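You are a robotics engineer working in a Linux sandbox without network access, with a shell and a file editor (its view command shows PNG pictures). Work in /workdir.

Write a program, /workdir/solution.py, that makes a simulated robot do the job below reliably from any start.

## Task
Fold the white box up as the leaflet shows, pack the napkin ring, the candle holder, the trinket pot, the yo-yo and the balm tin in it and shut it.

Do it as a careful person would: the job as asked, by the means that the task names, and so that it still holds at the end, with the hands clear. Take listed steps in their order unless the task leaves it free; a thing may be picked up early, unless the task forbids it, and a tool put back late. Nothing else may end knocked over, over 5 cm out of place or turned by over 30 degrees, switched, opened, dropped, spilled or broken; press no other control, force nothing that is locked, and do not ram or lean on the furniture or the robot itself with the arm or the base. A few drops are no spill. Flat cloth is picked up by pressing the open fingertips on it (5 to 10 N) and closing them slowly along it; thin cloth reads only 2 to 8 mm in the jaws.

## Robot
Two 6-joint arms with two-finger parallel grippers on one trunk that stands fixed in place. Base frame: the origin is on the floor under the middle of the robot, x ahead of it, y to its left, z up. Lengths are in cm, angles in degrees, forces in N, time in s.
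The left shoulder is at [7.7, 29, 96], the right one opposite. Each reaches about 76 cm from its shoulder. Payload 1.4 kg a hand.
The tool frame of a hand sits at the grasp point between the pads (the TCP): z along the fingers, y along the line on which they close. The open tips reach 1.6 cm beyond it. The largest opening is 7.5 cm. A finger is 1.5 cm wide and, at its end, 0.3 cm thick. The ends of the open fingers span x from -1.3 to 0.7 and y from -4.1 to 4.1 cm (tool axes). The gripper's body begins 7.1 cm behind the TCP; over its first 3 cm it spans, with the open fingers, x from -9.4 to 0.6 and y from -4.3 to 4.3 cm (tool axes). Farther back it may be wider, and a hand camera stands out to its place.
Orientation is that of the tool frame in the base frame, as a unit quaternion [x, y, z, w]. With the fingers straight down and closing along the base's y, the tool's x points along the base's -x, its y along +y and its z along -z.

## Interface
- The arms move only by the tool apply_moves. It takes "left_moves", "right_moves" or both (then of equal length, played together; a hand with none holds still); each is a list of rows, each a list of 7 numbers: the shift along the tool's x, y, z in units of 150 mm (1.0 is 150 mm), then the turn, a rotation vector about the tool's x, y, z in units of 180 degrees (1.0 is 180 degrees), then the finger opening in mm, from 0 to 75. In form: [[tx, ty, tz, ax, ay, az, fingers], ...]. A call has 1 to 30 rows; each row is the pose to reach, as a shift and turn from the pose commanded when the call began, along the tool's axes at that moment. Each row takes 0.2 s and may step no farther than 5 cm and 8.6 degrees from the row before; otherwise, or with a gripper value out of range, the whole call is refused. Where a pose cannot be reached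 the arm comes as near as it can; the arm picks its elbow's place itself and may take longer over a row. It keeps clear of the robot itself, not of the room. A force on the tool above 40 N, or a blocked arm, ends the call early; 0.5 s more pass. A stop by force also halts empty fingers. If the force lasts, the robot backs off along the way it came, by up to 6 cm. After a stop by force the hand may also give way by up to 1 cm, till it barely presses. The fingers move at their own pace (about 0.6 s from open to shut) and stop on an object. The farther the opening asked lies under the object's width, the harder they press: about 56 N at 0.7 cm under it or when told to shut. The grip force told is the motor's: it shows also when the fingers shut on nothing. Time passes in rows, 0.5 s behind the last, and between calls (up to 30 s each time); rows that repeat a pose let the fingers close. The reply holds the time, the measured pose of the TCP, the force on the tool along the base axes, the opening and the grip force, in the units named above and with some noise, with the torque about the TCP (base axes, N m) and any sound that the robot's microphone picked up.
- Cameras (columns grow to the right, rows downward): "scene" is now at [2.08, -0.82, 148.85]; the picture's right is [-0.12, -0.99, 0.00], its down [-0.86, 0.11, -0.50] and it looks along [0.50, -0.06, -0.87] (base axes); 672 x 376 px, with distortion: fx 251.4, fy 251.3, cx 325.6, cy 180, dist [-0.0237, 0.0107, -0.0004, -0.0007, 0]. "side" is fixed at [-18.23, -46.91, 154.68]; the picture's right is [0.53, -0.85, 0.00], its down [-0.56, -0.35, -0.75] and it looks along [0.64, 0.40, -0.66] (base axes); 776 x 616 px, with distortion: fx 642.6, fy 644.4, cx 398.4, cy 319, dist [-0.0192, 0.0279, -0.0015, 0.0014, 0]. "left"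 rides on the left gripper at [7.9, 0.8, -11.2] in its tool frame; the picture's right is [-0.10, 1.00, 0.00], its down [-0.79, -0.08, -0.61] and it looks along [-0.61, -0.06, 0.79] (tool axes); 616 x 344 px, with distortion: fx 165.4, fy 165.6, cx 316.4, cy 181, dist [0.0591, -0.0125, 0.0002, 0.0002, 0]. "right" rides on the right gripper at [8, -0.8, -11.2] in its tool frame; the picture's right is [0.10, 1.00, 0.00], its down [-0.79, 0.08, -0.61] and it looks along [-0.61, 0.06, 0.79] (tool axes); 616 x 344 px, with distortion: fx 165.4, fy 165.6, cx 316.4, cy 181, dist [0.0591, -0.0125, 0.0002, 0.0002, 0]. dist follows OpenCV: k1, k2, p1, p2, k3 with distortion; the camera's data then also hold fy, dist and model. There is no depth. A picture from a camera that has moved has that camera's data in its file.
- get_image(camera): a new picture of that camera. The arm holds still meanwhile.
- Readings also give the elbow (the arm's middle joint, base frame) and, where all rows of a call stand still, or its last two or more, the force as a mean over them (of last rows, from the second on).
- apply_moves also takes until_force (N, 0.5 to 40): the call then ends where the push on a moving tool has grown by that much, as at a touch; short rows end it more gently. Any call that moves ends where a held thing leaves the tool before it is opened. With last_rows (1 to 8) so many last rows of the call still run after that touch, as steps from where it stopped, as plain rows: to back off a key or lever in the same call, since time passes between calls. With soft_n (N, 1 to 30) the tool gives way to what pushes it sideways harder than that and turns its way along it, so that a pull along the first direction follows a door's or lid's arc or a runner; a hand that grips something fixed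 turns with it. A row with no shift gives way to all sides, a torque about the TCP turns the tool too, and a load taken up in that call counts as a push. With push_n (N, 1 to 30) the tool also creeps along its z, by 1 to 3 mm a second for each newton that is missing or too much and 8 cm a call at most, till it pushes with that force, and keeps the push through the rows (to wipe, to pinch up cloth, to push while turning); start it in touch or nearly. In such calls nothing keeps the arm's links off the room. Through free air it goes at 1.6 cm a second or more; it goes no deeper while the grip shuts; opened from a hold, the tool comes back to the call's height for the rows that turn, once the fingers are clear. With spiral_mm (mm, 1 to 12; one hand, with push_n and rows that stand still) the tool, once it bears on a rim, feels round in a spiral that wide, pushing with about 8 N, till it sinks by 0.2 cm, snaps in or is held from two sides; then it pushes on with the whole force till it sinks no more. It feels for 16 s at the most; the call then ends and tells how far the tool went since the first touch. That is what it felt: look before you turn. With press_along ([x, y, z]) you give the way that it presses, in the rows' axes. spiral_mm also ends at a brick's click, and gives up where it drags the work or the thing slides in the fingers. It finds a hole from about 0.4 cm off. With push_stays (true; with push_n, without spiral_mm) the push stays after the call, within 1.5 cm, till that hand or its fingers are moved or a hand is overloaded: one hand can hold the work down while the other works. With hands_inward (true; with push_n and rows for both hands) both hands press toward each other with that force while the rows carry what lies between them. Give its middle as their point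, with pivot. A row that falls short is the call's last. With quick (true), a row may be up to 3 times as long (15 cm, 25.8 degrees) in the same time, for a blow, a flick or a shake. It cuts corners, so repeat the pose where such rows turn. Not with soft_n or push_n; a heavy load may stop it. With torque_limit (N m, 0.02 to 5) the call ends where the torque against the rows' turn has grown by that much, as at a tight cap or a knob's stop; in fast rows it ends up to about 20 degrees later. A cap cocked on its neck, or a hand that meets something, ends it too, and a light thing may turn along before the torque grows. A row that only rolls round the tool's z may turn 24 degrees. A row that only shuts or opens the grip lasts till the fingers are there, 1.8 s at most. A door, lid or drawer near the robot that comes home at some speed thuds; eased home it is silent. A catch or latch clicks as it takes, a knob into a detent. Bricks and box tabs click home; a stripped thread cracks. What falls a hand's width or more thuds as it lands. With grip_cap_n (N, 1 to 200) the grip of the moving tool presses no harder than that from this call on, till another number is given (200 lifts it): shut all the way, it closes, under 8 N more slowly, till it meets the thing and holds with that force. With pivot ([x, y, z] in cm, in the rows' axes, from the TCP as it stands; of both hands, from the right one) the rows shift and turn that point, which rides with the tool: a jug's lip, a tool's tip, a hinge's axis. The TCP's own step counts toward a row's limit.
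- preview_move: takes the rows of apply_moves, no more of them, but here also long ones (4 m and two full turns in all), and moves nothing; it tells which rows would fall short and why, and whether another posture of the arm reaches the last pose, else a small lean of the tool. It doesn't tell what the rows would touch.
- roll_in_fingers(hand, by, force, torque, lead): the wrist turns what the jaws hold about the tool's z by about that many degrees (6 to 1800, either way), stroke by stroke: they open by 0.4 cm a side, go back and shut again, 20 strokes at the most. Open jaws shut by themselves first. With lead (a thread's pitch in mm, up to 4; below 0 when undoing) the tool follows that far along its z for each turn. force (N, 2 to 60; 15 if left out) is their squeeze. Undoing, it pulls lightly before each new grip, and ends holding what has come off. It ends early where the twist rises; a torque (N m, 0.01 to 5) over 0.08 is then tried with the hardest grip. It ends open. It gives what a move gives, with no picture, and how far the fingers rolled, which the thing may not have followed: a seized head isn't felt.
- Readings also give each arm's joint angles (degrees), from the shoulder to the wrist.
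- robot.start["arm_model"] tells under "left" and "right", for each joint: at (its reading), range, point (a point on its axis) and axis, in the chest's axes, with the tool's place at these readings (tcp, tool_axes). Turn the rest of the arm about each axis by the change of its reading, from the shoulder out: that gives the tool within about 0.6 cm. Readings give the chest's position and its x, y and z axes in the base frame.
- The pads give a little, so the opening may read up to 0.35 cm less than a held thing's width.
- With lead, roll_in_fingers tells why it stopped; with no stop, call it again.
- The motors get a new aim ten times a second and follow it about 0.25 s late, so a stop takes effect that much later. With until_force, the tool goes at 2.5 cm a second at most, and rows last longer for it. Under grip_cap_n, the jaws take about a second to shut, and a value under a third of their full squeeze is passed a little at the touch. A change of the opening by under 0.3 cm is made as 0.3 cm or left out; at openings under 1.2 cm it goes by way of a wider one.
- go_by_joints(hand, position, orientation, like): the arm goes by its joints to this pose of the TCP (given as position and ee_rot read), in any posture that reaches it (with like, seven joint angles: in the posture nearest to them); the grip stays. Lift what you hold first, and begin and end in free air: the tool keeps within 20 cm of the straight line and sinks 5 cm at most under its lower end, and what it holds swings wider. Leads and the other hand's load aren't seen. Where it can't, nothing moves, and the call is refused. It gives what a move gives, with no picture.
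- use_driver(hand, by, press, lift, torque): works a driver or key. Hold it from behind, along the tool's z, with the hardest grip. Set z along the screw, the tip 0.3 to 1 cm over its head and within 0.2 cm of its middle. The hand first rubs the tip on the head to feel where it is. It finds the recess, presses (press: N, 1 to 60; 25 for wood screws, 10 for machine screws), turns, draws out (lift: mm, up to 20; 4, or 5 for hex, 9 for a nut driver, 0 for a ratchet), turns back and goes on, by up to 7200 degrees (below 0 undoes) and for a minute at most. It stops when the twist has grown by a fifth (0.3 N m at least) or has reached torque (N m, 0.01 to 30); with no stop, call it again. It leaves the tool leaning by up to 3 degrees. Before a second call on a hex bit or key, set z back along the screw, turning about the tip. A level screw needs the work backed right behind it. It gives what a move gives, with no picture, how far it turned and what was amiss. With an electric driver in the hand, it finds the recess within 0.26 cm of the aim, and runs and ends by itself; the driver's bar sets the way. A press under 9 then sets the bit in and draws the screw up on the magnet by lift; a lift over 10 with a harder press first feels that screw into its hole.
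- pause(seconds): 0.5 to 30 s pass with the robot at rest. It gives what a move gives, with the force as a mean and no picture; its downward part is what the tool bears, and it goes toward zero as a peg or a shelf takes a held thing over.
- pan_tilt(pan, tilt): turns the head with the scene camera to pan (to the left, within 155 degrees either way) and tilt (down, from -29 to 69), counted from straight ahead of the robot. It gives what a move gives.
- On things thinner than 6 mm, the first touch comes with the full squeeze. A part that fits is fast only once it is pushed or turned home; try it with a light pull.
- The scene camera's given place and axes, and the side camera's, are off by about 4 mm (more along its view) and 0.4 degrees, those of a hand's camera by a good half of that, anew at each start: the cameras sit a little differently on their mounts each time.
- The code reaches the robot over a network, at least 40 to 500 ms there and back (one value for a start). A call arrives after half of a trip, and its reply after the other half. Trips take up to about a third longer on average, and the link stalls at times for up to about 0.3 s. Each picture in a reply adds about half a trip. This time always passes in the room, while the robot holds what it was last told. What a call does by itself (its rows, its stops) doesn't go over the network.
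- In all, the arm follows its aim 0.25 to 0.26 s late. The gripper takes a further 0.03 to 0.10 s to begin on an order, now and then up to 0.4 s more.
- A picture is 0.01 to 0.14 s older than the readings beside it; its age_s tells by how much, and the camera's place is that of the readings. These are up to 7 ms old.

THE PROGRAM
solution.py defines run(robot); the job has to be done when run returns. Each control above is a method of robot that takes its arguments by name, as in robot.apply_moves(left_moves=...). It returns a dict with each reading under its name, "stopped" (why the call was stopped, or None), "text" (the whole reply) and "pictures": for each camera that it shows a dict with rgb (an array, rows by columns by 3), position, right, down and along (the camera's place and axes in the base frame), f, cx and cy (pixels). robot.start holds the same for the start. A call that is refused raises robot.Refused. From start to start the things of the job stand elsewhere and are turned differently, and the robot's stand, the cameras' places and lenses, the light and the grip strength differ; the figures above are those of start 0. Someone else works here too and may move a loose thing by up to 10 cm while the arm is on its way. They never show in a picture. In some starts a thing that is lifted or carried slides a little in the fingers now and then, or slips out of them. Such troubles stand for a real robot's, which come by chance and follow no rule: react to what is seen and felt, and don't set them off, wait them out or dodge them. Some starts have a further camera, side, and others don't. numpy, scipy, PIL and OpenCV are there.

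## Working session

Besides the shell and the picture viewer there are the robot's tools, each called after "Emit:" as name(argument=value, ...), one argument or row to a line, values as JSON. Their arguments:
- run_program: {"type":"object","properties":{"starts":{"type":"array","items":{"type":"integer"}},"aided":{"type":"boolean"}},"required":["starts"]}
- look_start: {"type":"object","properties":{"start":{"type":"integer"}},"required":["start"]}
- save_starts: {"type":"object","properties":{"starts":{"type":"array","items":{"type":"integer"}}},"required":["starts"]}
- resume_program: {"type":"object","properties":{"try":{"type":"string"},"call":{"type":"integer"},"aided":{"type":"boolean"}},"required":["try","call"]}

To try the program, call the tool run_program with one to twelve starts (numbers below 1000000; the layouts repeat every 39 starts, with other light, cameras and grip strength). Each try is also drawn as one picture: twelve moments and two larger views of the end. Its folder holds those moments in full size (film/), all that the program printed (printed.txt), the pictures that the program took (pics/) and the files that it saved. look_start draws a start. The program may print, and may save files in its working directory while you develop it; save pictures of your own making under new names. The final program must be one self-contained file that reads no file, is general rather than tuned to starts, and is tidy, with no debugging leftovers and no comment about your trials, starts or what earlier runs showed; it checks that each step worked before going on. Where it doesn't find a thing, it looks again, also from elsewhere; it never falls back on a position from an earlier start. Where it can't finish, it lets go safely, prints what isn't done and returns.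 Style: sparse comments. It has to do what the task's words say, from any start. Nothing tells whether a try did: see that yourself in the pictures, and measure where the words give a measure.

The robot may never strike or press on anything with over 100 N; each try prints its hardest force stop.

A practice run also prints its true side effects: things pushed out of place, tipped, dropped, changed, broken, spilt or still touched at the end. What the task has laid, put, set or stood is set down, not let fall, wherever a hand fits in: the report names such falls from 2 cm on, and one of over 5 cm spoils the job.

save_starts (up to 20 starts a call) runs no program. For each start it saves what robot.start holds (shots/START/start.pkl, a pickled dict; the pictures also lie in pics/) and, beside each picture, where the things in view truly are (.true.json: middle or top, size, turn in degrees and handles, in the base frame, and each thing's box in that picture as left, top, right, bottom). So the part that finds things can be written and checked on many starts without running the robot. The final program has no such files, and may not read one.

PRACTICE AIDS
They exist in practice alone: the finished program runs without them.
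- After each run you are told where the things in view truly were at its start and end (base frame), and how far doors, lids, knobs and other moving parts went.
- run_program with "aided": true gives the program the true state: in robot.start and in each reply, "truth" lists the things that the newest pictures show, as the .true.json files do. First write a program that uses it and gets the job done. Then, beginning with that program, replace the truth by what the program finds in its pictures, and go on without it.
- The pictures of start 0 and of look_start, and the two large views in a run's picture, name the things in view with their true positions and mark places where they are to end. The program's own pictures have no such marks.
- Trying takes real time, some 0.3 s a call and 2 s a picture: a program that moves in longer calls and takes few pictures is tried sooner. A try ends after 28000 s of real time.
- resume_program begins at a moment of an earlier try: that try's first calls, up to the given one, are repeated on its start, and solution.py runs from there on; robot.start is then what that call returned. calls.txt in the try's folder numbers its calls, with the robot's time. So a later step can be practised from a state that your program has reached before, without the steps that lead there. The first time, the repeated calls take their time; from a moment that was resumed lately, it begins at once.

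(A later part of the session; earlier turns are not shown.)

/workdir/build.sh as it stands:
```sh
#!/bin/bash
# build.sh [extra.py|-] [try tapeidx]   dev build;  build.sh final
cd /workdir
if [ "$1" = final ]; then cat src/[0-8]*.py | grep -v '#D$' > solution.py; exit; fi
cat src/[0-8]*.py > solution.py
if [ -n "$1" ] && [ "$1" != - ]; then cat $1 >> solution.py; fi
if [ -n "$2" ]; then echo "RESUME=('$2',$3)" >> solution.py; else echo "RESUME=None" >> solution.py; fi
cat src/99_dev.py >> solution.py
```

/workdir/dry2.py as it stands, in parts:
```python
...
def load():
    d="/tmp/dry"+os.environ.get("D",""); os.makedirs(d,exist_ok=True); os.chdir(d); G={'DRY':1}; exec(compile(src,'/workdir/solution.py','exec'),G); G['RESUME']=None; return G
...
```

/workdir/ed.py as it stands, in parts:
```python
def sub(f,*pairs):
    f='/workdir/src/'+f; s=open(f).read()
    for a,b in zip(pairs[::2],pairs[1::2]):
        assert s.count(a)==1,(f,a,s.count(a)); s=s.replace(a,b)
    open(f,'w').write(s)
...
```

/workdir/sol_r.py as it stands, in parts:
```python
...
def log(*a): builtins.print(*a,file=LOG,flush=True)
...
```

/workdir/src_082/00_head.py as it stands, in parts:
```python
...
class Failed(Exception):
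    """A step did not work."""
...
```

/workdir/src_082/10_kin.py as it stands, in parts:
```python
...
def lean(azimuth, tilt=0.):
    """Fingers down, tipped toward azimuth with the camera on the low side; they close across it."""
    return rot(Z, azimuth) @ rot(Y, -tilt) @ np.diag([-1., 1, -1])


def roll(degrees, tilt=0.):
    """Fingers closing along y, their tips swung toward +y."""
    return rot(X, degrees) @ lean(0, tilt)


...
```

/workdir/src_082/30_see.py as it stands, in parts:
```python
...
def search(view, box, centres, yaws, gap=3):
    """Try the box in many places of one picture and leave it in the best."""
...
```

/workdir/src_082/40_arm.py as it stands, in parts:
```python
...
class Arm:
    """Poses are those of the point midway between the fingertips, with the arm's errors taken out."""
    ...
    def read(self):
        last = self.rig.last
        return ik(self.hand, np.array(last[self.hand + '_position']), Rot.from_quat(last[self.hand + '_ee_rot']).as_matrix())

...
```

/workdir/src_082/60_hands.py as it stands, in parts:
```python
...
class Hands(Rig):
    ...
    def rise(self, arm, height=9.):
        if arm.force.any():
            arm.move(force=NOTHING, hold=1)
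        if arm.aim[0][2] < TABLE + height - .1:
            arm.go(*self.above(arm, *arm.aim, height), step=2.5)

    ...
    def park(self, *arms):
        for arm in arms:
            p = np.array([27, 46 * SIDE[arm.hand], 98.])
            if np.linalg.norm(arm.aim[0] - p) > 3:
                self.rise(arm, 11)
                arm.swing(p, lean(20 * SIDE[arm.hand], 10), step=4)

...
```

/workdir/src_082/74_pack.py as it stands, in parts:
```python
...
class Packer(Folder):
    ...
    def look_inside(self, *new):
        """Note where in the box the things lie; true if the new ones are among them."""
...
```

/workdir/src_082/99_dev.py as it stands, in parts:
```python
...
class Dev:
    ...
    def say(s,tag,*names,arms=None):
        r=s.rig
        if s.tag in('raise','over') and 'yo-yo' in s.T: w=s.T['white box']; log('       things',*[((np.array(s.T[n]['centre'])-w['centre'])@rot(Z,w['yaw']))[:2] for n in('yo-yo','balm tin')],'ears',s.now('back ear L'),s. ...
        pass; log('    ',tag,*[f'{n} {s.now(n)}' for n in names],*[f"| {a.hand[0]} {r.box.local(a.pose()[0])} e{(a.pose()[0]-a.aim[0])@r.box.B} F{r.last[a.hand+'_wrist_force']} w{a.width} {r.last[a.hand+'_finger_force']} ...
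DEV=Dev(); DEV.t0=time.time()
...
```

```bash
cd /workdir; cat > t46.py <<'E'
import pickle,glob,re,sys,numpy as np
for d in sorted(glob.glob('runs/0[78]*')):
    try: L=open(d+'/log.txt').read()
    except: continue
    m=re.search(r'== lift #(\d+)',L); m2=re.search(r'== over #(\d+)',L)
    if not m or not m2 or 'up back nan' in L: continue
    try: T=pickle.load(open(d+'/tape.pkl','rb'))
    except: continue
    a,b=int(m.group(1)),int(m2.group(1))
    cur={}
    out=[]
    for i,(n,kw,r) in enumerate(T[:b+1]):
        fresh={t['name'].replace('white box ',''):t for t in r.get('truth') or []}
        cur.update(fresh)
        if i==a+2: out.append('ears %s %s |'%tuple(cur.get(k,{}).get('now') for k in('left back ear','right back ear')))
        if i>a+4: out.append('%s/%s'%tuple(('%.0f'%fresh[k]['now'] if k in fresh else '-') for k in('back wall','lid')))
    print(d[5:],' '.join(out))
E
python3 t46.py 2>&1 | tail -70
```

```text
072_start42 ears 87.4 87.9 | -/- -/- -/- -/- -/- -/- -/3 -/9 90/12 58/2
072_start45 ears 89.2 87.9 | -/- -/- -/- -/- -/- -/- -/3 -/9 90/9 57/2
072_start46 ears 81.8 87.9 | -/- 53/- -/- -/- 16/- -/- -/3 70/10 90/10 56/2
072_start47 ears 87.7 86.4 | -/- 52/- -/- -/- -/- -/- -/3 69/9 90/8 56/2
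072_start51 ears 87.8 84.4 | -/- -/- -/- -/- -/- -/- -/3 -/9 90/10 57/2
072_start54 ears 86.8 87.4 | -/- -/- -/- -/- -/- -/- -/3 -/9 90/8 56/2
072_start60 ears 86.7 88.2 | -/- -/- -/- -/- -/- -/- -/3 -/9 90/12 58/2
072_start61 ears 85.9 87.1 | -/- -/- -/- -/- -/- -/- -/4 -/9 90/10 57/2
072_start63 ears 86.9 89.8 | -/- -/- -/- -/- -/- -/- -/3 -/8 90/12 58/2
072_start83 ears 87.1 87.6 | -/- -/- -/- -/- -/- -/- -/4 -/9 90/11 57/2
073_start103 ears 87.2 86.3 | -/- -/- -/- -/- -/- -/- -/3 -/9 90/11 58/2
073_start110 ears 89.2 87.4 | -/- -/- -/- -/- -/- -/- -/3 -/9 90/13 58/2
073_start111 ears 86.4 87.2 | -/- -/- -/- -/- -/- -/- -/3 69/9 90/9 57/2
073_start80 ears 86.9 88.4 | -/- -/- -/- -/- -/- -/- -/3 -/9 90/10 -/2
073_start93 ears 88.5 88.5 | -/- -/- -/- -/- -/- -/- -/3 -/8 90/11 58/2
074_start118 ears 87.6 89.1 | -/- -/- -/- -/- -/- -/- -/3 -/8 90/11 57/2
074_start124 ears 90.4 88.8 | -/- 54/- -/- -/- -/- -/- -/3 71/8 90/12 57/2
074_start126 ears 86.2 88.6 | -/- -/- -/- -/- -/- -/- -/3 -/8 90/12 57/2
074_start127 ears 87.5 87.6 | -/- -/- -/- -/- -/- -/- -/3 70/9 90/9 57/2
074_start130 ears 86.4 88.6 | -/- -/- -/- -/- -/- -/- -/3 -/9 90/12 58/2
074_start132 ears 86.4 87.4 | -/- -/- -/- -/- -/- -/- -/3 -/9 90/10 57/2
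074_start135 ears 88.7 88.0 | -/- -/- -/- -/- -/- -/- -/3 -/8 90/11 57/2
074_start138 ears 86.6 88.1 | -/- -/- -/- -/- -/- -/- -/3 70/9 90/10 58/2
074_start142 ears 86.4 87.9 | -/- -/- -/- -/- -/- -/- -/3 -/9 90/8 57/2
074_start149 ears 86.8 88.5 | -/- -/- -/- -/- -/- -/- -/3 -/9 90/8 56/2
074_start153 ears 87.6 91.1 | -/- -/- -/- -/- -/- -/- -/3 -/9 90/11 57/2
075_start157 ears 86.9 88.5 | -/- -/- -/- -/- -/- -/- -/3 -/9 90/10 57/2
075_start158 ears 89.5 87.8 | -/- -/- -/- -/- -/- -/- -/3 -/8 90/11 58/2
075_start160 ears 87.2 90.0 | -/- -/- -/- -/- -/- -/- -/3 71/8 90/11 58/2
075_start163 ears 88.4 88.4 | -/- -/- -/- -/- -/- -/- -/3 70/8 90/10 58/2
075_start168 ears 85.8 87.4 | -/- -/- -/- -/- -/- -/- -/3 -/9 90/10 57/2
075_start171 ears 85.7 87.6 | -/- -/- -/- -/- -/- -/- -/3 -/9 90/8 -/2
075_start174 ears 90.3 91.6 | -/- -/- -/- -/- -/- -/- -/3 -/9 90/12 58/2
075_start180 ears 88.9 88.2 | -/- -/- -/- -/- -/- -/- -/3 -/9 90/8 56/2
075_start181 ears 87.4 87.5 | -/- -/- -/- -/- -/- -/- -/3 -/8 90/12 58/2
075_start186 ears 87.4 88.5 | -/- -/- -/- -/- -/- -/- -/3 -/8 90/10 57/2
075_start188 ears 86.9 88.3 | -/- -/- -/- -/- -/- -/- -/3 -/9 90/10 57/2
075_start190 ears 89.9 91.4 | -/- -/- -/- -/- -/- -/- -/3 71/9 90/12 58/2
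076_start1005 ears 86.3 87.2 | -/- -/- -/- -/- -/- -/- -/3 -/9 90/9 56/2
076_start1009 ears 86.4 87.4 | -/- 53/- -/- -/- -/- -/- -/3 71/9 90/13 58/2
076_start1029 ears 86.2 87.4 | -/- -/- -/- -/- -/- -/- -/3 -/9 90/9 56/2
076_start1032 ears 87.3 87.4 | -/- -/- -/- -/- -/- -/- -/3 -/8 90/9 56/2
076_start1071 ears 90.3 90.7 | -/- -/- -/- -/- -/- -/- -/3 72/8 90/12 59/2
076_start1083 ears 86.3 89.4 | -/- -/- -/- -/- -/- -/- -/3 -/9 90/10 58/2
076_start1110 ears 90.0 85.4 | -/-0 -/14 -/3 -/2 -/- -/- -/3 -/9 90/10 58/2
078_start1048 ears 87.6 87.9 | -/- -/- -/- -/- -/- -/- -/3 71/9 90/11 58/2
078_start1068 ears 87.3 88.7 | -/- -/- -/- -/- -/- -/- -/3 71/9 90/11 57/2
078_start1087 ears 87.9 88.2 | -/- -/- -/- -/- -/- -/- -/3 -/9 90/12 58/2
078_start1107 ears 86.4 87.3 | -/- -/- -/- -/- -/- -/- -/4 -/9 90/9 56/2
078_start1122 ears 86.7 87.8 | -/- -/- -/- -/- -/- -/- -/3 -/8 90/11 57/2
078_start1149 ears 87.9 87.5 | -/- -/- -/- -/- -/- -/- -/3 -/9 90/11 58/2
078_start1161 ears 85.5 90.3 | -/- -/- -/- -/- -/- -/- -/3 -/9 90/9 57/2
078_start1188 ears 87.6 88.4 | -/- -/- -/- -/- -/- -/- -/3 72/9 90/13 58/2
079_start1087 ears 88.0 88.2 | -/- -/- -/- -/- -/- -/- -/3 -/9 90/11 57/2
080_start1170 ears 87.3 87.9 | -/- -/- -/- -/- -/- -/- -/3 -/9 90/9 56/2
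080_start1173 ears 86.7 88.9 | -/- -/- -/- -/- -/- -/- -/3 -/8 90/14 59/2
080_start1175 ears 87.3 84.6 | -/- -/- -/- -/- -/- -/- -/3 -/9 90/12 58/2
080_start1176 ears 87.7 85.5 | -/- -/- -/- -/- -/- -/- -/3 -/9 90/10 57/2
080_start1178 ears 87.9 87.9 | -/- 53/- -/- -/- -/- -/- -/3 70/9 90/11 57/2
080_start1179 ears 86.8 87.9 | -/- -/- -/- -/- -/- -/- -/3 -/9 90/10 57/2
080_start1180 ears 88.1 87.6 | -/- -/- -/- -/- -/- -/- -/3 -/8 90/12 58/2
080_start1181 ears 87.5 87.9 | -/- -/- -/- -/- -/- -/- -/3 -/9 90/11 57/2
080_start1183 ears 87.8 87.9 | -/- -/- -/- -/- -/- -/- -/3 -/8 90/12 57/2
080_start1184 ears 89.5 85.1 | -/- -/- -/- -/- -/- -/- -/3 71/9 90/13 57/2
080_start1186 ears 87.4 87.2 | -/- -/- -/- -/- -/- -/- -/3 -/9 90/13 59/2
080_start1187 ears 89.8 87.2 | -/- -/- -/- -/- -/- -/- -/3 -/9 90/10 58/2
083_start1239 ears 85.6 88.5 | -/- -/- -/- -/- -/- -/- -/3 -/9 90/13 59/2
083_start303 ears 80.5 87.3 | -/- -/- -/- -/- -/- -/- -/19 -/56 46/70 -/47
085_start303 ears 80.5 87.3 | 0/- 0/- -/-0 -/-0 -/-0 -/7 -/7 18/- 18/- 25/- 25/- 31/- 31/- 38/- 38/- 38/- 38/- 31/- 31/- 21/- 20/- 16/- 12/- 12/- 12/- 12/- 12/- 12/- -/13 -/13 -/14 -/14 -/18 -/18 -/33 -/33 -/38 -/38 65/33 65/32 82/31 82/31 49/19 49/19
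086_start303 ears 80.5 87.3 | -/-0 35/- 18/- 14/- 10/- 10/- -/21 -/54 36/44 45/71 -/48
```

```bash
cd /workdir; grep -n "back ear L" runs/083_start303/log.txt | head -20 | cut -c1-220; cat > t47.py <<'E'
import pickle,glob,re,sys,numpy as np
d=sys.argv[1]
T=pickle.load(open(d+'/tape.pkl','rb'))
L=open(d+'/log.txt').read()
steps={int(m.group(2)):m.group(1) for m in re.finditer(r'== (.*?) #(\d+)',L)}
last=None;tag=''
for i,(n,kw,r) in enumerate(T):
    fresh={t['name'].replace('white box ',''):t for t in r.get('truth') or []}
    if sys.argv[2] in fresh:
        v=fresh[sys.argv[2]]['now']
        if last is None or abs(v-last)>1: print(i,tag,v); last=v
    tag=steps.get(i,tag)
E
python3 t47.py runs/083_start303 'left back ear' | tail -32; python3 t47.py runs/072_start46 'left back ear' | tail -12
```

```text
205:   #300 look l 0.99/71 moved 0.12 [38.65 21.58] -0.7 err [-0.25  0.18] 0.3 | side L 84 (84.4) | front ear L -33 (-33.0) | back ear L -33 (-33.0)
231:== ear back ear L #341 t=544 real=620
232:   #343 look l 0.97/166 moved 0.19 [38.91 22.08] -0.4 err [-0.09  0.28] 0.6 | back ear L -33 (-32.9)
233:     40 back ear L 38.2 side L 86.2 | l [-7.36 10.79  1.64] e[0.12 0.05 0.06] F[-0.5, 1.3, -2.6] w3.99 0.1 
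234:     100 back ear L 97.8 side L 82.9 | l [-6.42  6.45  3.06] e[-0.12 -0.26  0.1 ] F[-0.2, 0.9, -2.4] w6.28 0.3 
235:     140 back ear L 139.0 side L 81.5 | l [-7.68  4.05  3.38] e[-0.58 -0.2  -0.12] F[2.3, 1.9, -1.7] w4.91 0.1 
236:     pinch back ear L 165.2 side L 87.5 | l [-7.27  3.68  3.3 ] e[ 0.03 -0.09  0.  ] F[2.9, 0.6, -3.9] w1.45 0.7 
237:   #352 look l 0.98/158 moved 0.33 [39.09 22.14] -1.0 err [-0.01  0.24] 0.0 | back ear L 85 (88.0)
0  0.0
294 sweep side L -11.3
295 sweep side L -40.8
296 sweep side L -70.2
297 sweep side L -33.0
345 ear back ear L 38.2
346 ear back ear L 97.8
347 ear back ear L 139.0
348 ear back ear L 165.2
349 ear back ear L 88.0
542 pack trinket pot 83.9
543 pack trinket pot 81.1
689 lift 84.0
697 raise 85.4
698 over 83.9
703 over 111.0
704 over 88.7
721 tuck 90.1
732 press 88.0
756 over 89.5
298 ear back ear L 97.7
299 ear back ear L 138.6
300 ear back ear L 164.3
301 ear back ear L 88.6
302 ear back ear L 87.4
495 pack trinket pot 85.5
496 pack trinket pot 82.4
664 lift 86.4
670 raise 88.0
671 raise 90.1
672 raise 87.4
678 over 90.1
```

```bash
cd /workdir; cat src/74_pack.py
```

```text
# ---------------------------------------------------------------- packing

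# the four corners of the box and its middle, with the tilt at which the tapered fingers clear the walls there
BERTHS = [(1, 1, 33), (-1, 1, 33), (1, -1, 21), (-1, -1, 21), (0, 0, 27)]
TILTS = {name: tilt for name, (_, _, tilt) in zip(THINGS, BERTHS)}
SEARCHES = [((34, -12, 20), lean(20, 0)), ((29, -24, 17), lean(10, -30)), ((28, -4, 17), lean(45, -30)),
            ((40, 2, 20), lean(30, 20)), ((50, -14, 18), lean(15, 30))]


def bearing(arm, p):
    return np.degrees(np.arctan2(p[1] - 30 * SIDE[arm.hand], p[0] - 6))


class Packer(Folder):
    def locate(self, names):
        """Find things from the head, and from the right hand where that fails."""
        self.park(*self.arms)
        feet = self.room.feet[self.box.distance(self.room.feet) > 1.5]
        for outlook in (None, *SEARCHES):
            if names and outlook:
                self.right.swing(np.add(outlook[0], Z * TABLE), outlook[1], grip=75, hold=2)
            if names:
                view = self.view('right' if outlook else 'scene')
                names = [name for name in names if not self.see(view, name, feet)]
        if names:
            raise Failed('I cannot find the ' + ' and the '.join(names))

    def see(self, view, name, feet, least=.42):
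        foot, score = spot(view, name, feet)
        if score > least:
            self.things[name] = foot = pinpoint(view, name, foot)
        DEV.thing(name, foot, score, view.told[0])  #D
        return score > least

    def look_inside(self, *new):
        """Note where in the box the things lie; true if the new ones are among them."""
        self.hover(self.right, *self.box.pose(0, 0, 0, lean(90, 29)), grip=75, height=11)
        self.look('right')
        feet = self.box.c + cuboid(np.arange(-5.4, 5.5, .3), np.arange(-5.4, 5.5, .3), [CARD]) @ self.box.B.T
        for name in (*new, *self.packed):
            foot, score = spot(self.views[-1], name, feet)
            if score > .3:
                self.packed[name] = self.box.local(foot)
            DEV.thing(name, foot, score, 'inside')  #D
        return all(name in self.packed for name in new)

    def grip_pose(self, name, foot, azimuth, tilt):
        return foot + Z * (THINGS[name][1] - 1), lean(azimuth, tilt)

    def best_grip(self, name, foot, arms, tilts, turns=range(-135, 136, 15)):
        """The easiest way for the open fingers to stand around a thing at foot: arm, azimuth and tilt."""
        feet = {**self.things, **{n: self.box.at(*p) for n, p in self.packed.items()}}
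        others, width = [item for item in feet.items() if item[0] != name], min(7.5, 2 * THINGS[name][0] + 1.5)
        ways = [(abs(tilt - 25) / 12 + abs(turn) / 60 + 2 * (arm is self.left), arm, bearing(arm, foot) + turn, tilt)
                for arm in arms for tilt in tilts for turn in turns]
        best = .15, None
        for _, arm, azimuth, tilt in sorted(ways, key=lambda way: way[0]):
            p, R = self.grip_pose(name, foot, azimuth, tilt)
            gap = self.clearance(arm, p, R, width, others)
            if gap > best[0]:
                gap = min(gap, arm.bend(p, R) / 30 - 1)
            if gap > best[0] and self.clearance(arm, *self.above(arm, p, R, 9), 7.5) > .3:
                best = gap, (arm, azimuth, tilt)
                if gap > .7:
                    break
        return best[1]

    def holds(self, arm, name):
        return abs(arm.width - 2 * THINGS[name][0] + .1) < .5

    def pick(self, name, arm, azimuth, tilt):
        DEV.step(f'pick {name} {arm.hand} {azimuth:.0f} {tilt}')  #D
        was, width = self.things.pop(name), min(75, 20 * THINGS[name][0] + 15)
        near = was + cuboid(np.arange(-13, 13, .4), np.arange(-13, 13, .4), [0.])
        for _ in range(2):
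            self.hover(arm, *self.grip_pose(name, was, azimuth, tilt), grip=75)
            view = self.view(arm.hand)
            # in the hand's shadow it matches poorly, which will do if it is just where it was
            if not (self.see(view, name, near[self.box.distance(near) > 1.5])
                    or self.see(view, name, near[np.linalg.norm(near - was, axis=1) < 1.3], .14)):
                raise Moved(f'the {name} is not where it was')
            off, was = np.linalg.norm(self.things[name] - was), self.things[name]
            if off > 3.5:
                raise Moved(f'the {name} has moved')
            if off < 1.5:
                break
        p, R = self.grip_pose(name, self.things.pop(name), azimuth, tilt)
        arm.move((p + Z * 2.3, R), grip=width, step=2, hold=2, cap=15)
        arm.true_up()
        arm.to(p, step=.8, hold=1)
        arm.move(grip=0, hold=7)
        DEV.say('gripped', arms=[arm])  #D
        if not self.holds(arm, name):
            raise Moved(f'the {name} is not in the fingers')
        self.carried = arm, p, R

    def carry(self, arm, name, foot, azimuth, tilt):
        """Bring the held thing to foot, low but for where walls are in the way; set it down and open the jaws a little."""
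        p, R = self.grip_pose(name, foot, azimuth, tilt)
        low = TABLE + THINGS[name][1] - 1
        start, held = self.above(arm, *arm.aim, low - TABLE + 3.2)
        shares = np.linspace(0, 1, 41)
        line = start + (p - start) * [1, 1, 0] * shares[:, None]
        walled = np.flatnonzero(self.box.distance(line, standing=True) < 6.5)
        k = max(0, walled[0] - 1) if len(walled) else 20
        half, over = held @ turned(turn_of(held.T @ R) * shares[k]), self.above(arm, p, R, low - TABLE + (6.6 if len(walled) else 3.2))
        for way in ([(start, held), (line[k], half)], [(np.r_[line[k, :2], over[0][2]], half), over], [(p + Z * 1.1, R)]):
            arm.move(*way, step=2, turn=5, hold=2)
            DEV.say('carry', arms=[arm])  #D
            if not self.holds(arm, name):
                self.carried, self.dropped = None, name
                raise Moved(f'the {name} has slipped out')
            arm.true_up()
        self.carried = self.dropped = None
        arm.to(p, step=.4, hold=2)
        DEV.thing(name, foot, 0, 'down')  #D
        arm.move(grip=20 * THINGS[name][0] + 5, hold=4)

    def new_place(self, name, arm, tilt, fits):
        """The nearest bare place that fits and where the right hand can take a thing again, and the azimuth to set it down with."""
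        feet = self.room.feet[(self.room.inland[self.room.cell(self.room.feet)] > 4) & (self.room.feet[:, 0] > 28)][::3]
        apart = np.min([np.linalg.norm(feet - p, axis=1) for n, p in self.things.items() if n != name] + [np.full(len(feet), 9)], 0)
        cost = np.linalg.norm(feet - self.things[name], axis=1) + 5 * (9 - apart)
        good = (apart > 6) & fits(feet) & (np.linalg.norm(feet[:, :2] - [6, -30], axis=1) < 54)
        for foot in feet[good][np.argsort(cost[good])][:240:4]:
            down = self.best_grip(name, foot, [arm], [tilt], range(-90, 91, 30))
            if down and self.best_grip(name, foot, [self.right], [TILTS[name]], range(-90, 91, 30)):
                return foot, down[1]
        return None

    def shift(self, name, fits):
        """Move a thing to a place that fits; false if there is none."""
        for arms in (self.arms, [self.right], [self.left]):
            way = self.best_grip(name, self.things[name], arms, (22, 10, 0, 32, 40, 47, -15, -30, -37))
            place = way and self.new_place(name, way[0], way[2], fits)
            if place:
                break
        else:
            return False
        (arm, _, tilt), (foot, azimuth) = way, place
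        self.park(*(other for other in self.arms if other is not arm))
        self.pick(name, *way)
        DEV.step(f'shift {name} to {foot[:2]}')  #D
        self.carry(arm, name, foot, azimuth, tilt)
        self.things[name] = foot
        arm.move(grip=min(75, 20 * THINGS[name][0] + 15), hold=1)
        self.rise(arm)
        return True

    def berth(self, radius):
        """The first free place that leaves room for the flap, or else the top of what lies there: spot, side and tilt."""
        def overlap(at):
            return max((THINGS[n][0] + radius - np.linalg.norm(p - at) for n, p in self.packed.items()), default=0)

        options = []
        for sx, sy, tilt in BERTHS:
            at = np.array([(4.7 - radius) * sx, {-1: radius / 2 - 4.4, 0: .7, 1: 7 - radius}[sy], CARD])
            if not sx:
                at = min(at + cuboid(np.linspace(-.6, .6, 7), np.linspace(-.6, .6, 7), [0.]), key=overlap)
            way = sx if overlap(at + X * sx * 1.8) < .3 else 0
            options.append((at, way, tilt, 0) if overlap(at) < .6 else (at + Z * 2.2, 0, tilt, 9 - overlap(at)))
        return min(options, key=lambda option: option[3])[:3]

    def can_retake(self, name):
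        """What has slipped into the box is set down anew if the fingers fit around it."""
        foot = self.box.at(*self.packed[name])
        if self.best_grip(name, foot, [self.right], (22, 10, 0, 32)):
            self.things[name] = foot
            del self.packed[name]
        return name in self.things

    def pack(self, name):
        """The fingers don't fit into a corner, so a thing is set down short of it and pushed there."""
        arm, box, radius = self.right, self.box, THINGS[name][0]
        at, sx, tilt = self.berth(radius)
        if not self.best_grip(name, self.things[name], [arm], [tilt]):
            self.shift(name, lambda feet: box.distance(feet) > 8)
        way = self.best_grip(name, self.things[name], [arm], [tilt, TILTS[name]])
        if way is None:
            raise Failed(f'I cannot reach the {name}')
        self.pick(name, *way)
        DEV.step('pack ' + name)  #D
        self.carry(arm, name, box.at(*at), box.yaw + 90, way[2])
        if sx:
            for tilt in way[2] + np.arange(0, 13, 3):
                R = box.B @ rot(Y, -19 * sx) @ lean(90, tilt)
                p = box.at(sx * (8.65 - 3 * radius), at[1], 1.2) - R[:, 1] * sx * (radius + .25)
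                if arm.bend(p, R) > 55:
                    break
            arm.move((p, R), step=.3, turn=3, hold=2)
            arm.move((p - box.B @ X * .25 * sx + Z * .3, R), self.above(arm, *box.pose(*at[:2], 3.5, lean(90, way[2])), 7), step=1)
        if not self.look_inside(name):
            raise Moved(f'the {name} is not in the box')

    def push_off(self, x, y, R, narrow, wide):
        """Slip a finger down along the inside of a wall, and open the jaws."""
        arm, box = self.right, self.box
        DEV.step(f'push off {x:.1f} {y:.1f}', 'front', 'rim', 'inner')  #D
        self.hover(arm, *box.pose(x, y, 3.6, R), grip=35, height=10)
        self.check_box('right')
        arm.move(box.pose(x, y, 6.5, R), step=2, hold=2, cap=200)
        arm.true_up()
        arm.to(box.at(x, y, 3.6), step=1, hold=1)
        arm.move(grip=narrow, hold=5)
        arm.to(box.at(x, y, 1.4), step=.5, hold=2)
        DEV.say('down', 'front', 'rim', 'inner', arms=[arm])  #D
        arm.move(grip=wide, hold=4)
        DEV.say('open', 'front', 'rim', 'inner', arms=[arm])  #D
        self.rise(arm)

    def clear_walls(self):
        """The flap and the wings need a gap between the things and the walls."""
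        def overhangs():
            for name, (x, y, _) in self.packed.items():
                radius, wing = THINGS[name][0], self.box.a['wing R' if x > 0 else 'wing L']
                yield radius - y - 6.1, (x - 1.6 * np.sign(x), -7.55, roll(0, 25), 12, 29)
                yield radius + abs(x) - 7.3 + .075 * (wing - 90), (7.65 * np.sign(x), y - 2.1 * np.sign(y), lean(90, 25), 5, 23)

        self.park(self.left)
        for _ in range(4):
            self.look_inside()
            overhang, push = max(overhangs(), key=lambda item: item[0])
            if overhang < 0:
                break
            self.push_off(*push)
```

```bash
cd /workdir; grep -n "THINGS =" -A6 src/*.py | cut -c1-200; awk '/== pack yo-yo/{f=1} /== pry flap/{exit} f{print}' runs/083_start303/log.txt | cut -c1-170 | grep -v carry | head -60; awk '/== sweep flap/{f=1} /== raise/{exit} f{print}' runs/083_start303/log.txt | cut -c1-170 | tail -22
```

```text
src/35_room.py:3:THINGS = {
src/35_room.py-4-    'balm tin': (2.4, 1.9, 2.4, [(.8, 2., (-.06, -.56, .45), (.08, .28, .5))]),
src/35_room.py-5-    'yo-yo': (2.5, 2.1, 2.45, [(.8, 2., (.72, .02, -.52), (.2, .12, .45))]),
src/35_room.py-6-    'candle holder': (2.7, 2.1, 1.85, [(.5, 1.4, (-.23, .21, .7), (.07, .07, .45)), (2.15, 2.5, (-.05, -.06, -.45), (.08, .1, .35))]),
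src/35_room.py-7-    'napkin ring': (2.3, 2., 2.3, [(1.7, 2.05, (-.17, .12, .45), (.07, .07, .45)), (.3, 1., (-.1, .08, -.85), (.18, .15, .4))]),
src/35_room.py-8-    'trinket pot': (2.2, 2.2, 2.2, [(.7, 1.7, (.04, .125, -.42), (.07, .06, .35))])}
src/35_room.py-9-LEAFLET_LEAN = .42
== pack yo-yo #494 t=805 real=943
   #498 down yo-yo [37.58 15.59 74.3 ] 0.00 err [-0.12 -0.41] in box [-2.09  4.86  1.3 ] tilt 0
   #504 look r 0.97/135 moved 0.29 [39.58 11.24] -0.1 err [-0.12  0.14] 0.9
   #504 inside yo-yo [36.6  16.34 74.3 ] 0.89 err [-0.3   0.24] in box [-2.89  4.95  1.3 ] tilt 0
   #504 inside balm tin [43.49 16.03 74.3 ] 0.83 err [-0.11  0.33] in box [3.82 4.67 1.1 ] tilt 0
== pick candle holder right 20 21 #504 t=823 real=963
   #506 right candle holder [ 52.32 -13.28  74.  ] 0.71 err [-0.38 -0.08] in box [ 13.42 -24.07   0.9 ] tilt 0
     gripped | r [ 12.83 -24.44   0.98] e[ 0.04  0.04 -0.12] F[-0.8, 0.4, 0.0] w5.27 16.6 
== pack candle holder #509 t=834 real=971
   #513 down candle holder [41.58  8.18 74.3 ] 0.00 err [-0.02  0.18] in box [ 1.95 -3.07  1.2 ] tilt 0
   #519 look r 0.98/134 moved 0.29 [39.75 11.4 ] 0.1 err [-0.15  0.2 ] 0.1
   #519 inside candle holder [43.05  9.   74.3 ] 0.72 err [-0.25  0.3 ] in box [ 3.4 -2.5  1.2] tilt 0
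   #519 inside balm tin [43.63 16.21 74.3 ] 0.83 err [-0.17  0.41] in box [3.9 4.6 1.1] tilt 0
   #519 inside yo-yo [36.73 16.49 74.3 ] 0.83 err [-0.27  0.29] in box [-2.9  5.   1.3] tilt 0
== pick napkin ring right 37 21 #519 t=852 real=990
   #521 right napkin ring [39.46 -5.36 74.  ] 0.64 err [-0.24 -0.16] in box [ -0.2 -16.4   0.9] tilt 0
     gripped | r [ -0.31 -16.8    0.93] e[ 0.02 -0.05 -0.07] F[-1.9, -0.2, 0.9] w4.41 16.2 
== pack napkin ring #524 t=861 real=1001
   #528 down napkin ring [37.35  8.14 74.3 ] 0.00 err [-0.15  0.14] in box [-2.4 -3.2  1.2] tilt 0
   #534 look r 0.99/136 moved 0.35 [39.91 11.14] -0.0 err [ 0.01 -0.06] -0.0
   #534 inside napkin ring [36.3   8.44 74.3 ] 0.59 err [0.1  0.34] in box [-3.7 -3.1  1.2] tilt 0
   #534 inside balm tin [43.81 15.94 74.3 ] 0.83 err [0.01 0.14] in box [3.9 4.6 1.1] tilt 0
   #534 inside yo-yo [36.91 16.24 74.3 ] 0.86 err [-0.09  0.04] in box [-2.9  5.   1.3] tilt 0
   #534 inside candle holder [43.51  8.74 74.3 ] 0.64 err [ 0.01 -0.06] in box [ 3.6 -2.4  1.2] tilt 0
== pick trinket pot right 31 27 #534 t=878 real=1020
   #536 right trinket pot [48.96 -4.68 74.  ] 0.83 err [-0.74 -0.28] in box [  9.8 -15.6   1. ] tilt 0
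     gripped | r [  8.97 -15.86   1.01] e[-0.09 -0.05 -0.19] F[-3.0, -1.7, 1.0] w4.26 14.7 
== pack trinket pot #539 t=888 real=1028
   #543 down trinket pot [39.51 12.04 74.3 ] 0.00 err [-0.09 -0.96] in box [-0.3  1.8  1.7] tilt 6
   #547 look r 0.98/131 moved 0.21 [39.85 11.32] 0.1 err [-0.05  0.12] 0.1
   #547 inside trinket pot [39.54 13.12 74.3 ] 0.70 err [-0.06  0.02] in box [-0.3  1.9  1.3] tilt 0
   #547 inside balm tin [43.74 16.12 74.3 ] 0.84 err [-0.06  0.32] in box [3.9 4.6 1.1] tilt 0
   #547 inside yo-yo [36.54 16.71 74.3 ] 0.86 err [-0.26 -0.09] in box [-3.1  5.6  1.3] tilt 0
   #547 inside candle holder [43.75  8.62 74.3 ] 0.66 err [-0.05  0.02] in box [ 3.9 -2.6  1.2] tilt 0
   #547 inside napkin ring [35.95  8.31 74.3 ] 0.62 err [-0.25  0.21] in box [-3.7 -3.1  1.2] tilt 0
== tow 39.0 -1.5 #547 t=902 real=1045
   #549 look r 0.98/229 moved 0.33 [39.64 11.39] 0.5 err [-0.26  0.19] 0.5
     pinched front 89.5 rim 89.0 inner 91.5 | r [-2.3  -7.59  3.7 ] e[-0.   -0.04  0.1 ] F[-1.0, -1.8, 3.2] w0.88 37.3 
   #553 look s 0.98/214 moved 0.31 [39.9  11.39] 0.3 err [-0.    0.29] 0.3
     towed front 89.5 rim 88.6 inner 91.9 | r [-2.44 -6.87  3.63] e[0.09 0.69 0.03] F[2.0, 4.5, 2.4] w0.9 37.3 
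   #555 look s 0.98/241 moved 1.21 [39.07 -0.31] 0.1 err [0.17 0.29] 0.1
     towed front 89.5 rim 88.6 inner 91.9 | r [-2.65 -8.18  3.6 ] e[-0.04  0.57  0.  ] F[2.9, 4.2, 2.4] w0.9 37.1 
   #557 look s 0.98/246 moved 0.12 [38.9  -1.55] 0.0 err [0.2  0.35] 0.0
   #658 look l 0.98/153 moved 0.22 [38.95 -1.03] 0.6 err [0.05 0.37] 0.6 | flap 16 (18.1)
     29 est 38 f 6.1 flap 25.7 | l [ 0.15 31.5   1.61] e[ 0.15 -0.48  0.15] F[-1.6, 0.9, -0.9] w0.0 46.1 
     43 est 45 f 6.5 flap 35.7 | l [ 0.13 31.1   2.28] e[ 0.13 -0.28  0.08] F[3.5, 5.7, -1.8] w0.0 44.6 
     56 est 55 f 6.5 flap 46.7 | l [ 0.15 30.57  2.91] e[ 0.15 -0.08  0.09] F[3.2, 6.1, -2.4] w0.0 44.7 
     69 est 66 f 6.5 flap 58.2 | l [ 0.12 29.87  3.44] e[0.12 0.06 0.18] F[2.4, 6.9, 1.0] w0.0 44.5 
     82 est 84 f 6.5 flap 77.6 | l [ 0.14 28.57  3.66] e[ 0.14 -0.31  0.19] F[5.1, 4.5, -0.5] w0.0 45.5 
     95 est 100 f 6.5 flap 94.3 | l [ 0.15 27.49  3.69] e[ 0.15 -0.49  0.25] F[2.8, 4.3, 0.0] w0.0 45.2 
   #671 look l 0.97/141 moved 0.32 [38.81 -1.2 ] 0.3 err [-0.19  0.2 ] 0.3 | flap 45 (46.5)
   #676 look r 0.98/175 moved 0.27 [38.93 -1.26] 0.8 err [-0.07  0.04] 0.8
   #676 inside balm tin [42.77  3.29 74.3 ] 0.85 err [-0.03  0.19] in box [3.8 4.4 1.1] tilt 0
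   #676 inside yo-yo [35.55  4.09 74.3 ] 0.85 err [-0.25 -0.11] in box [-3.2  5.5  1.3] tilt 0
   #676 inside candle holder [42.87 -3.91 74.3 ] 0.71 err [-0.03  0.09] in box [ 3.9 -2.7  1.2] tilt 0
   #676 inside napkin ring [35.07 -4.32 74.3 ] 0.61 err [-0.13  0.08] in box [-3.8 -3.1  1.2] tilt 0
   #676 inside trinket pot [38.31  0.23 74.3 ] 0.72 err [-0.39 -0.17] in box [-0.3  1.7  1.3] tilt 0
== steady right -0.6000000000000063 1.4999999999999956 #677 t=1108 real=1311
  poor look ('right',) 0.99 141 [0.01 0.05 0.03]
   #680 look s r 0.98/387 moved 0.25 [39.01 -1.11] 0.5 err [0.01 0.19] 0.5
     holds | r [-1.02  1.32  2.44] e[-0.42 -0.18 -0.52] F[-3.0, -4.8, 17.2] w0.0 46.0 
== lift #683 t=1114 real=1317
   #685 look l 0.72/83 moved 0.49 [38.63 -1.08] 0.1 err [-0.37  0.22] 0.1 | flap 46 (46.4)
     pinched flap 44.6 | l [-0.01 29.41  1.92] e[-0.01 -0.07  0.06] F[0.3, 2.3, 1.1] w0.25 21.9 
     lifted back -0.0 lid 0.0 flap 34.6 | l [ 0.36 15.65 19.68] e[ 0.36 -0.38 -0.07] F[-2.8, 4.2, -4.0] w0.25 21.0 
```

```bash
cd /workdir; cat src/60_hands.py | sed -n 1,125p
```

```text
# ---------------------------------------------------------------- getting about

NOTHING, FLAT = np.zeros(3), X + Y
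SQUARE = 1.  # the yaw to begin with: folding turns the blank back a little
LID, MIDDLE = ((0, 17), (4, 17), (-4, 17), (0, 11), (5, 11)), ((0, 5.5), (0, 11), (5, 5), (-5, 5), (0, 17))
OUTLOOKS = {'left': [((38, 6, 16), lean(0)), ((38, 14, 12), roll(-45)), ((38, 14, 10), lean(-85, 30)),
                     ((41, 12, 10), lean(0, 25)), ((34, 10, 10), lean(-72, 44)), ((44, 2, 8), lean(-90))],
            'right': [((36, -12, 14), lean(20, 40)), ((38, -16, 11), lean(88, 40)), ((39, -19, 12), roll(45)),
                      ((41, -9, 10), lean(70, 22)), ((29, -12, 12), lean(25, -33))]}


class Hands(Rig):
    """Moves that every step needs."""

    def above(self, arm, p, R, height):
        """A pose over p, drawn back along the fingers or to the shoulder where reach or room run out."""
        def merit(top):
            q = arm.joints(top, R)
            slack = slack_in_joints(q)
            gap = self.room.gap(arm.parts(q)) if self.room and slack > 0 else 2
            return min(1, slack / 10, gap / 2, (arm.bend(top, R) - 25) / 27)

        def best(way, backs):
            return max((p + (Z - way * [back, back, 0]) * (TABLE + height - p[2]) for back in backs), key=merit)

        top = best(R[:, 2], (0, .4, .8, 1.3))
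        return top if merit(top) > 0 else best(unit(p - [6, 30 * SIDE[arm.hand], p[2]]), (.4, -.4, .8, -.8, 1.3)), R

    def rise(self, arm, height=9.):
        if arm.force.any():
            arm.move(force=NOTHING, hold=1)
        if arm.aim[0][2] < TABLE + height - .1:
            arm.go(*self.above(arm, *arm.aim, height), step=2.5)

    def hover(self, arm, p, R, grip=None, height=9.):
        self.rise(arm, min(height, 9))
        arm.swing(*self.above(arm, p, R, height), grip=grip, hold=2)

    def park(self, *arms):
        for arm in arms:
            p = np.array([27, 46 * SIDE[arm.hand], 98.])
            if np.linalg.norm(arm.aim[0] - p) > 3:
                self.rise(arm, 11)
                arm.swing(p, lean(20 * SIDE[arm.hand], 10), step=4)

    def clearance(self, arm, p, R, width, things=(), box=None):
        """The least gap that a hand in this pose leaves, or less than zero if the arm can't take it."""
        q = arm.joints(p, R)
        if slack_in_joints(q) < 3:
            return -9.
        parts = arm.parts(q, width)
        P = np.concatenate(parts[:6])
        gaps = [self.room.gap(parts) - 1, (box or self.box).distance(P, standing=True).min() - .5]
        for name, foot in things:
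            offset = P - foot
            gaps.append(np.maximum(np.hypot(*offset.T[:2]) - THINGS[name][0], offset[:, 2] - THINGS[name][1]).min())
        return min(gaps)

    def withdraw(self):
        """Let go and draw both hands back, whatever they were at."""
        for arm in self.arms:
            arm.trim, arm.contact = np.zeros(6), TIP
            with contextlib.suppress(Blocked):
                arm.to(arm.aim[0] + Z * .5 * (arm.force[2] < -8), force=NOTHING, hold=1)
                if arm.width > .15:
                    arm.move(grip=min(75, 10 * arm.width + 28), hold=5, cap=200)
        for arm in (self.right, self.left, self.right):
            with contextlib.suppress(Blocked):
                if arm.aim[0][2] < TABLE + 11:
                    arm.to(arm.aim[0] - arm.aim[1][:, 2] * 2 + Z, step=1)
                self.park(arm)
        self.park(*self.arms)

    def learn_arm(self, arm, count):
        """Look at the flat blank from several sides, to learn how far the arm is from where it reads."""
        DEV.step('learn ' + arm.hand)  #D
        good = 0
        for (x, y, z), R in OUTLOOKS[arm.hand]:
            p = np.array([x, np.clip(self.box.c[1] + y, -12, 36 if arm is self.left else 7), TABLE + z])
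            if good < count and self.clearance(arm, p, R, 7.5) > 0:
                arm.swing(p, R, grip=75, hold=2)
                view, box = self.view(arm.hand), copy.copy(self.box)
                self.check_box('scene')
                self.box.c, self.box.yaw = box.c, box.yaw
                good += self.sight(view)
        self.park(arm)
        if good < 2:
            raise Failed(f'the {arm.hand} camera does not find the box')

    def check_box(self, *cameras, loose=None):
        self.loose = loose or self.loose
        if self.look(*cameras, loose=loose) > 2:
            raise Moved('the box has moved')

    def handhold(self, way, spots):
        """The room that the left fingertips have to lead the blank through these poses, where they press on it, and how."""
        arm, holds, best = self.left, [], (-99,)
        for (k, at), azimuth, trail in itertools.product(enumerate(spots), (0, -45, 45, -90, 90), (0, 12, -12, 24)):
            path = [box.at(*at, CARD) for box in way]
            ahead = [unit(b - a + X * .01) for a, b in ((path[0], path[1]), (path[-2], path[-1]))]
            R = rot(np.cross(Z, unit(sum(ahead))), trail) @ lean(azimuth)
            digs = arm.dig(path[0], R, ahead[0]), arm.dig(path[-1], R, ahead[1])
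            holds.append((max(.3, max(digs), -.6 * min(digs)) + abs(trail) / 60 + abs(azimuth) / 900 + k / 20, at, R))
        for _, at, R in sorted(holds, key=lambda hold: hold[0]):
            gap = min(self.room.inland[self.room.cell(box.at(*at))] - 1 for box in way)
            for box, z in ((way[0], 8), *((box, CARD) for box in way[::-1])):
                if gap > best[0]:
                    gap = min(gap, self.clearance(arm, box.at(*at, z), R, 0, box=box))
            best = max(best, (gap, at, R), key=lambda hold: hold[0])
            if gap > .5:
                break
        return best

    def route(self, x, y):
        """How to slide the box to x, y: the poses till it lies square, those after that, and the corner to turn it about."""
        box, best = self.box, (-99,)
        turn = SQUARE - box.yaw if abs(SQUARE - box.yaw) > 2.5 and box.a['front'] < 20 else 0
        for aside, sx in itertools.product(sorted(range(-14, 15, 2), key=lambda a: abs(a + turn / 4)), (1, -1)):
            pivot, end = np.array([sx * 6.5, -12.2, 0]), box.put(x + aside, y, SQUARE) if turn else box
            arc = [box.put(*(end.at(*pivot) - rot(Z, yaw) @ pivot)[:2], yaw) for yaw in box.yaw + np.linspace(0, turn, 4)]
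            first = [box.put(*(box.c + (arc[0].c - box.c) * t)[:2], box.yaw) for t in (0, .33, .67)] + arc
            last = [end.put(*(end.c + ([x, y, TABLE] - end.c) * t)[:2], end.yaw) for t in (0, .5, 1)]
            gap = min(self.handhold(last, MIDDLE)[0], *(self.room.to_leaflet(b.corners()) - .5 for b in first + last))
            if turn:
                gap = min(gap, self.room.inland[self.room.cell(end.at(*pivot))] - 2,
```

```bash
cd /workdir; python3 - <<'E'
from ed import *
sub('74_pack.py','''"""The flap and the wings need a gap between the things and the walls."""''','''"""Flap and wings need a gap between the things and the walls, and the back wall jams on an ear that a thing holds out."""''')
sub('74_pack.py','''lean(90, 25), 5, 23)
''','''lean(90, 25), 5, 23)
                yield radius + y - 7.7, (0, 11.2, roll(0, 25), 30, 50)
''')
sub('74_pack.py','''"""Slip a finger down along the inside of a wall, and open the jaws."""''','''"""Slip a finger down along a wall, and open the jaws."""''')
sub('74_pack.py',"""        DEV.say('open', 'front', 'rim', 'inner', arms=[arm])  #D
        self.rise(arm)""","""        DEV.say('open', 'front', 'rim', 'inner', 'back ear L', 'back ear R', arms=[arm])  #D
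        self.rise(arm)""")
E
cat > x45.py <<'E'
MAXFAIL=3
STOP='tuck'
_cw=Packer.clear_walls
def _cw2(s):
    if DEV.n>=685: return _cw(s)
    s.park(s.left); s.look_inside()
Packer.clear_walls=_cw2
_mv=Arm.move
def _mv2(s,*way,**how):
    if DEV.n==685 and not hasattr(DEV,'once'):
        DEV.once=1; raise Failed('test')
    _mv(s,*way,**how)
Arm.move=_mv2
E
./build.sh x45.py 083_start303 685
```

```text
(no output)
```

Emit:
resume_program(
  try="083_start303",
  call=685,
  aided=true,
)

```text
start 303: the program ran to its end; ended at 1116 s after 0 calls; force stops 0; side effects: trinket pot is still touched; picture: runs/087_start303/film.png
truly, at the start (base frame, cm): white box middle [41.0, 31.3, 74.1], turned -14.0 degrees; napkin ring middle [34.5, 0.0, 75.0], turned 175.0 degrees; white box inside top [41.1, 31.5, 74.3], turned -14.0 degrees; candle holder middle [55.1, 3.8, 75.0], turned 3.0 degrees; trinket pot middle [45.8, 2.7, 75.1], turned -93.0 degrees; yo-yo middle [61.5, -9.4, 75.1], turned 109.0 degrees; balm tin middle [32.7, -11.5, 74.9], turned 7.0 degrees; white box wall top middle [37.8, 18.3, 74.1], turned to -0.0 degrees (shut 90.0, open 0.0); white box front wall middle [38.5, 21.1, 74.1], turned to -0.0 degrees (shut 90.0, open 0.0); white box left front ear middle [28.6, 23.6, 74.1], turned to -0.0 degrees (shut 90.0, open 0.0); white box inner wall middle [37.1, 15.6, 74.1], turned to -0.0 degrees (shut 90.0, open 0.0); white box left side middle [31.1, 33.8, 74.1], turned to -0.0 degrees (shut 90.0, open 0.0); white box right front ear middle [48.4, 18.6, 74.1], turned to -0.0 degrees (shut 90.0, open 0.0); white box right side middle [51.0, 28.8, 74.1], turned to -0.0 degrees (shut 90.0, open 0.0); white box back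 wall middle [43.6, 41.5, 74.1], turned to -0.0 degrees (shut 90.0, open 0.0); white box left back ear middle [33.7, 43.9, 74.1], turned to 0.0 degrees (shut 90.0, open 0.0)
truly, at the end (base frame, cm): white box middle [39.0, -1.3, 74.1], turned 0.0 degrees; napkin ring middle [35.2, -4.4, 75.3], turned -143.0 degrees; white box inside top [39.0, -1.1, 74.3], turned 0.0 degrees; candle holder middle [42.9, -3.9, 75.3], turned 49.0 degrees; trinket pot middle [38.7, 0.4, 75.4], turned -51.0 degrees; yo-yo middle [35.8, 4.2, 75.4], turned 179.0 degrees; balm tin middle [42.8, 3.1, 75.2], turned 45.0 degrees; white box left side middle [31.3, -1.4, 76.7], turned to 89.3 degrees (shut 90.0, open 0.0); white box inner wall middle [39.0, -8.5, 76.8], turned to 92.6 degrees (shut 90.0, open 0.0); white box wall top middle [39.0, -8.9, 79.3], turned to 86.6 degrees (shut 90.0, open 0.0); white box front wall middle [39.0, -9.3, 76.7], turned to 89.4 degrees (shut 90.0, open 0.0); white box right side middle [46.6, -1.3, 76.7], turned to 89.4 degrees (shut 90.0, open 0.0); white box left back ear middle [34.1, 6.7, 76.7], turned to 80.5 degrees (shut 90.0, open 0.0); white box right back ear middle [43.8, 6.4, 76.7], turned to 87.3 degrees (shut 90.0, open 0.0); white box lid flap middle [38.8, 27.9, 75.7], turned to 46.4 degrees (shut 90.0, open 0.0); white box back wall middle [38.9, 9.2, 74.1], turned to 0.1 degrees (shut 90.0, open 0.0)
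truly, parts that move: white box wall top turns from 90 (shut) to 0 (open) degrees: -0 at the start, -0 to 86.6 on the way, 86.6 at the end; white box front wall turns from 90 (shut) to 0 (open) degrees: -0 at the start, -0 to 89.4 on the way, 89.4 at the end; white box left front ear turns from 90 (shut) to 0 (open) degrees: -0 at the start, -0 to -0 on the way, -0 at the end; white box inner wall turns from 90 (shut) to 0 (open) degrees: -0 at the start, -0 to 92.6 on the way, 92.6 at the end; white box left side turns from 90 (shut) to 0 (open) degrees: -0 at the start, -0 to 89.3 on the way, 89.3 at the end; white box right front ear turns from 90 (shut) to 0 (open) degrees: -0 at the start, -0 to -0 on the way, -0 at the end; white box right side turns from 90 (shut) to 0 (open) degrees: -0 at the start, -0 to 89.4 on the way, 89.4 at the end; white box back wall turns from 90 (shut) to 0 (open) degrees: -0 at the start, -0 to 0.1 on the way, 0.1 at the end
CRASH
```

```bash
cd /workdir; tail -22 runs/087_start303/log.txt | cut -c1-200; grep -n "REPLAY" runs/087_start303/log.txt | head; cat runs/083_start303/calls.txt | sed -n 668,690p | cut -c1-100
```

```text
During handling of the above exception, another exception occurred:

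Traceback (most recent call last):
  File "solution.py", line 2053, in run
    try: _run(t)
         ~~~~^^^
  File "solution.py", line 1989, in run
    Job(robot).run()
    ~~~~~~~~~~~~~~^^
  File "solution.py", line 1979, in run
    self.attempt(step, *arguments)
    ~~~~~~~~~~~~^^^^^^^^^^^^^^^^^^
  File "solution.py", line 1963, in attempt
    DEV.failed()  #D
    ~~~~~~~~~~^^
  File "solution.py", line 2019, in failed
    if s.fails>globals().get('MAXFAIL',6): raise RuntimeError('too many failures')
                                           ^^^^^^^^^^^^^^^^^^^^^^^^^^^^^^^^^^^^^^^
RuntimeError: too many failures

END real 34 cpu 34
668 1095.8 s apply_moves
669 1096.7 s apply_moves
670 1097.9 s apply_moves
671 1098.1 s get_image
672 1100.2 s apply_moves
673 1101.1 s apply_moves
674 1102.6 s apply_moves
675 1104.9 s apply_moves
676 1105.1 s get_image
677 1107.7 s apply_moves
678 1109.2 s apply_moves
679 1109.4 s get_image
680 1109.7 s get_image
681 1111.3 s apply_moves
682 1112.6 s apply_moves
683 1113.9 s apply_moves
684 1115.4 s apply_moves
685 1115.5 s get_image
686 1117.4 s apply_moves
687 1118.8 s apply_moves
688 1122.0 s apply_moves
689 1127.1 s apply_moves
690 1129.8 s apply_moves
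```

```bash
cd /workdir; sed -i 's/MAXFAIL=3/MAXFAIL=6/' x45.py; grep -c FAILED runs/087_start303/log.txt; ./build.sh x45.py 083_start303 685
```

```text
4
```

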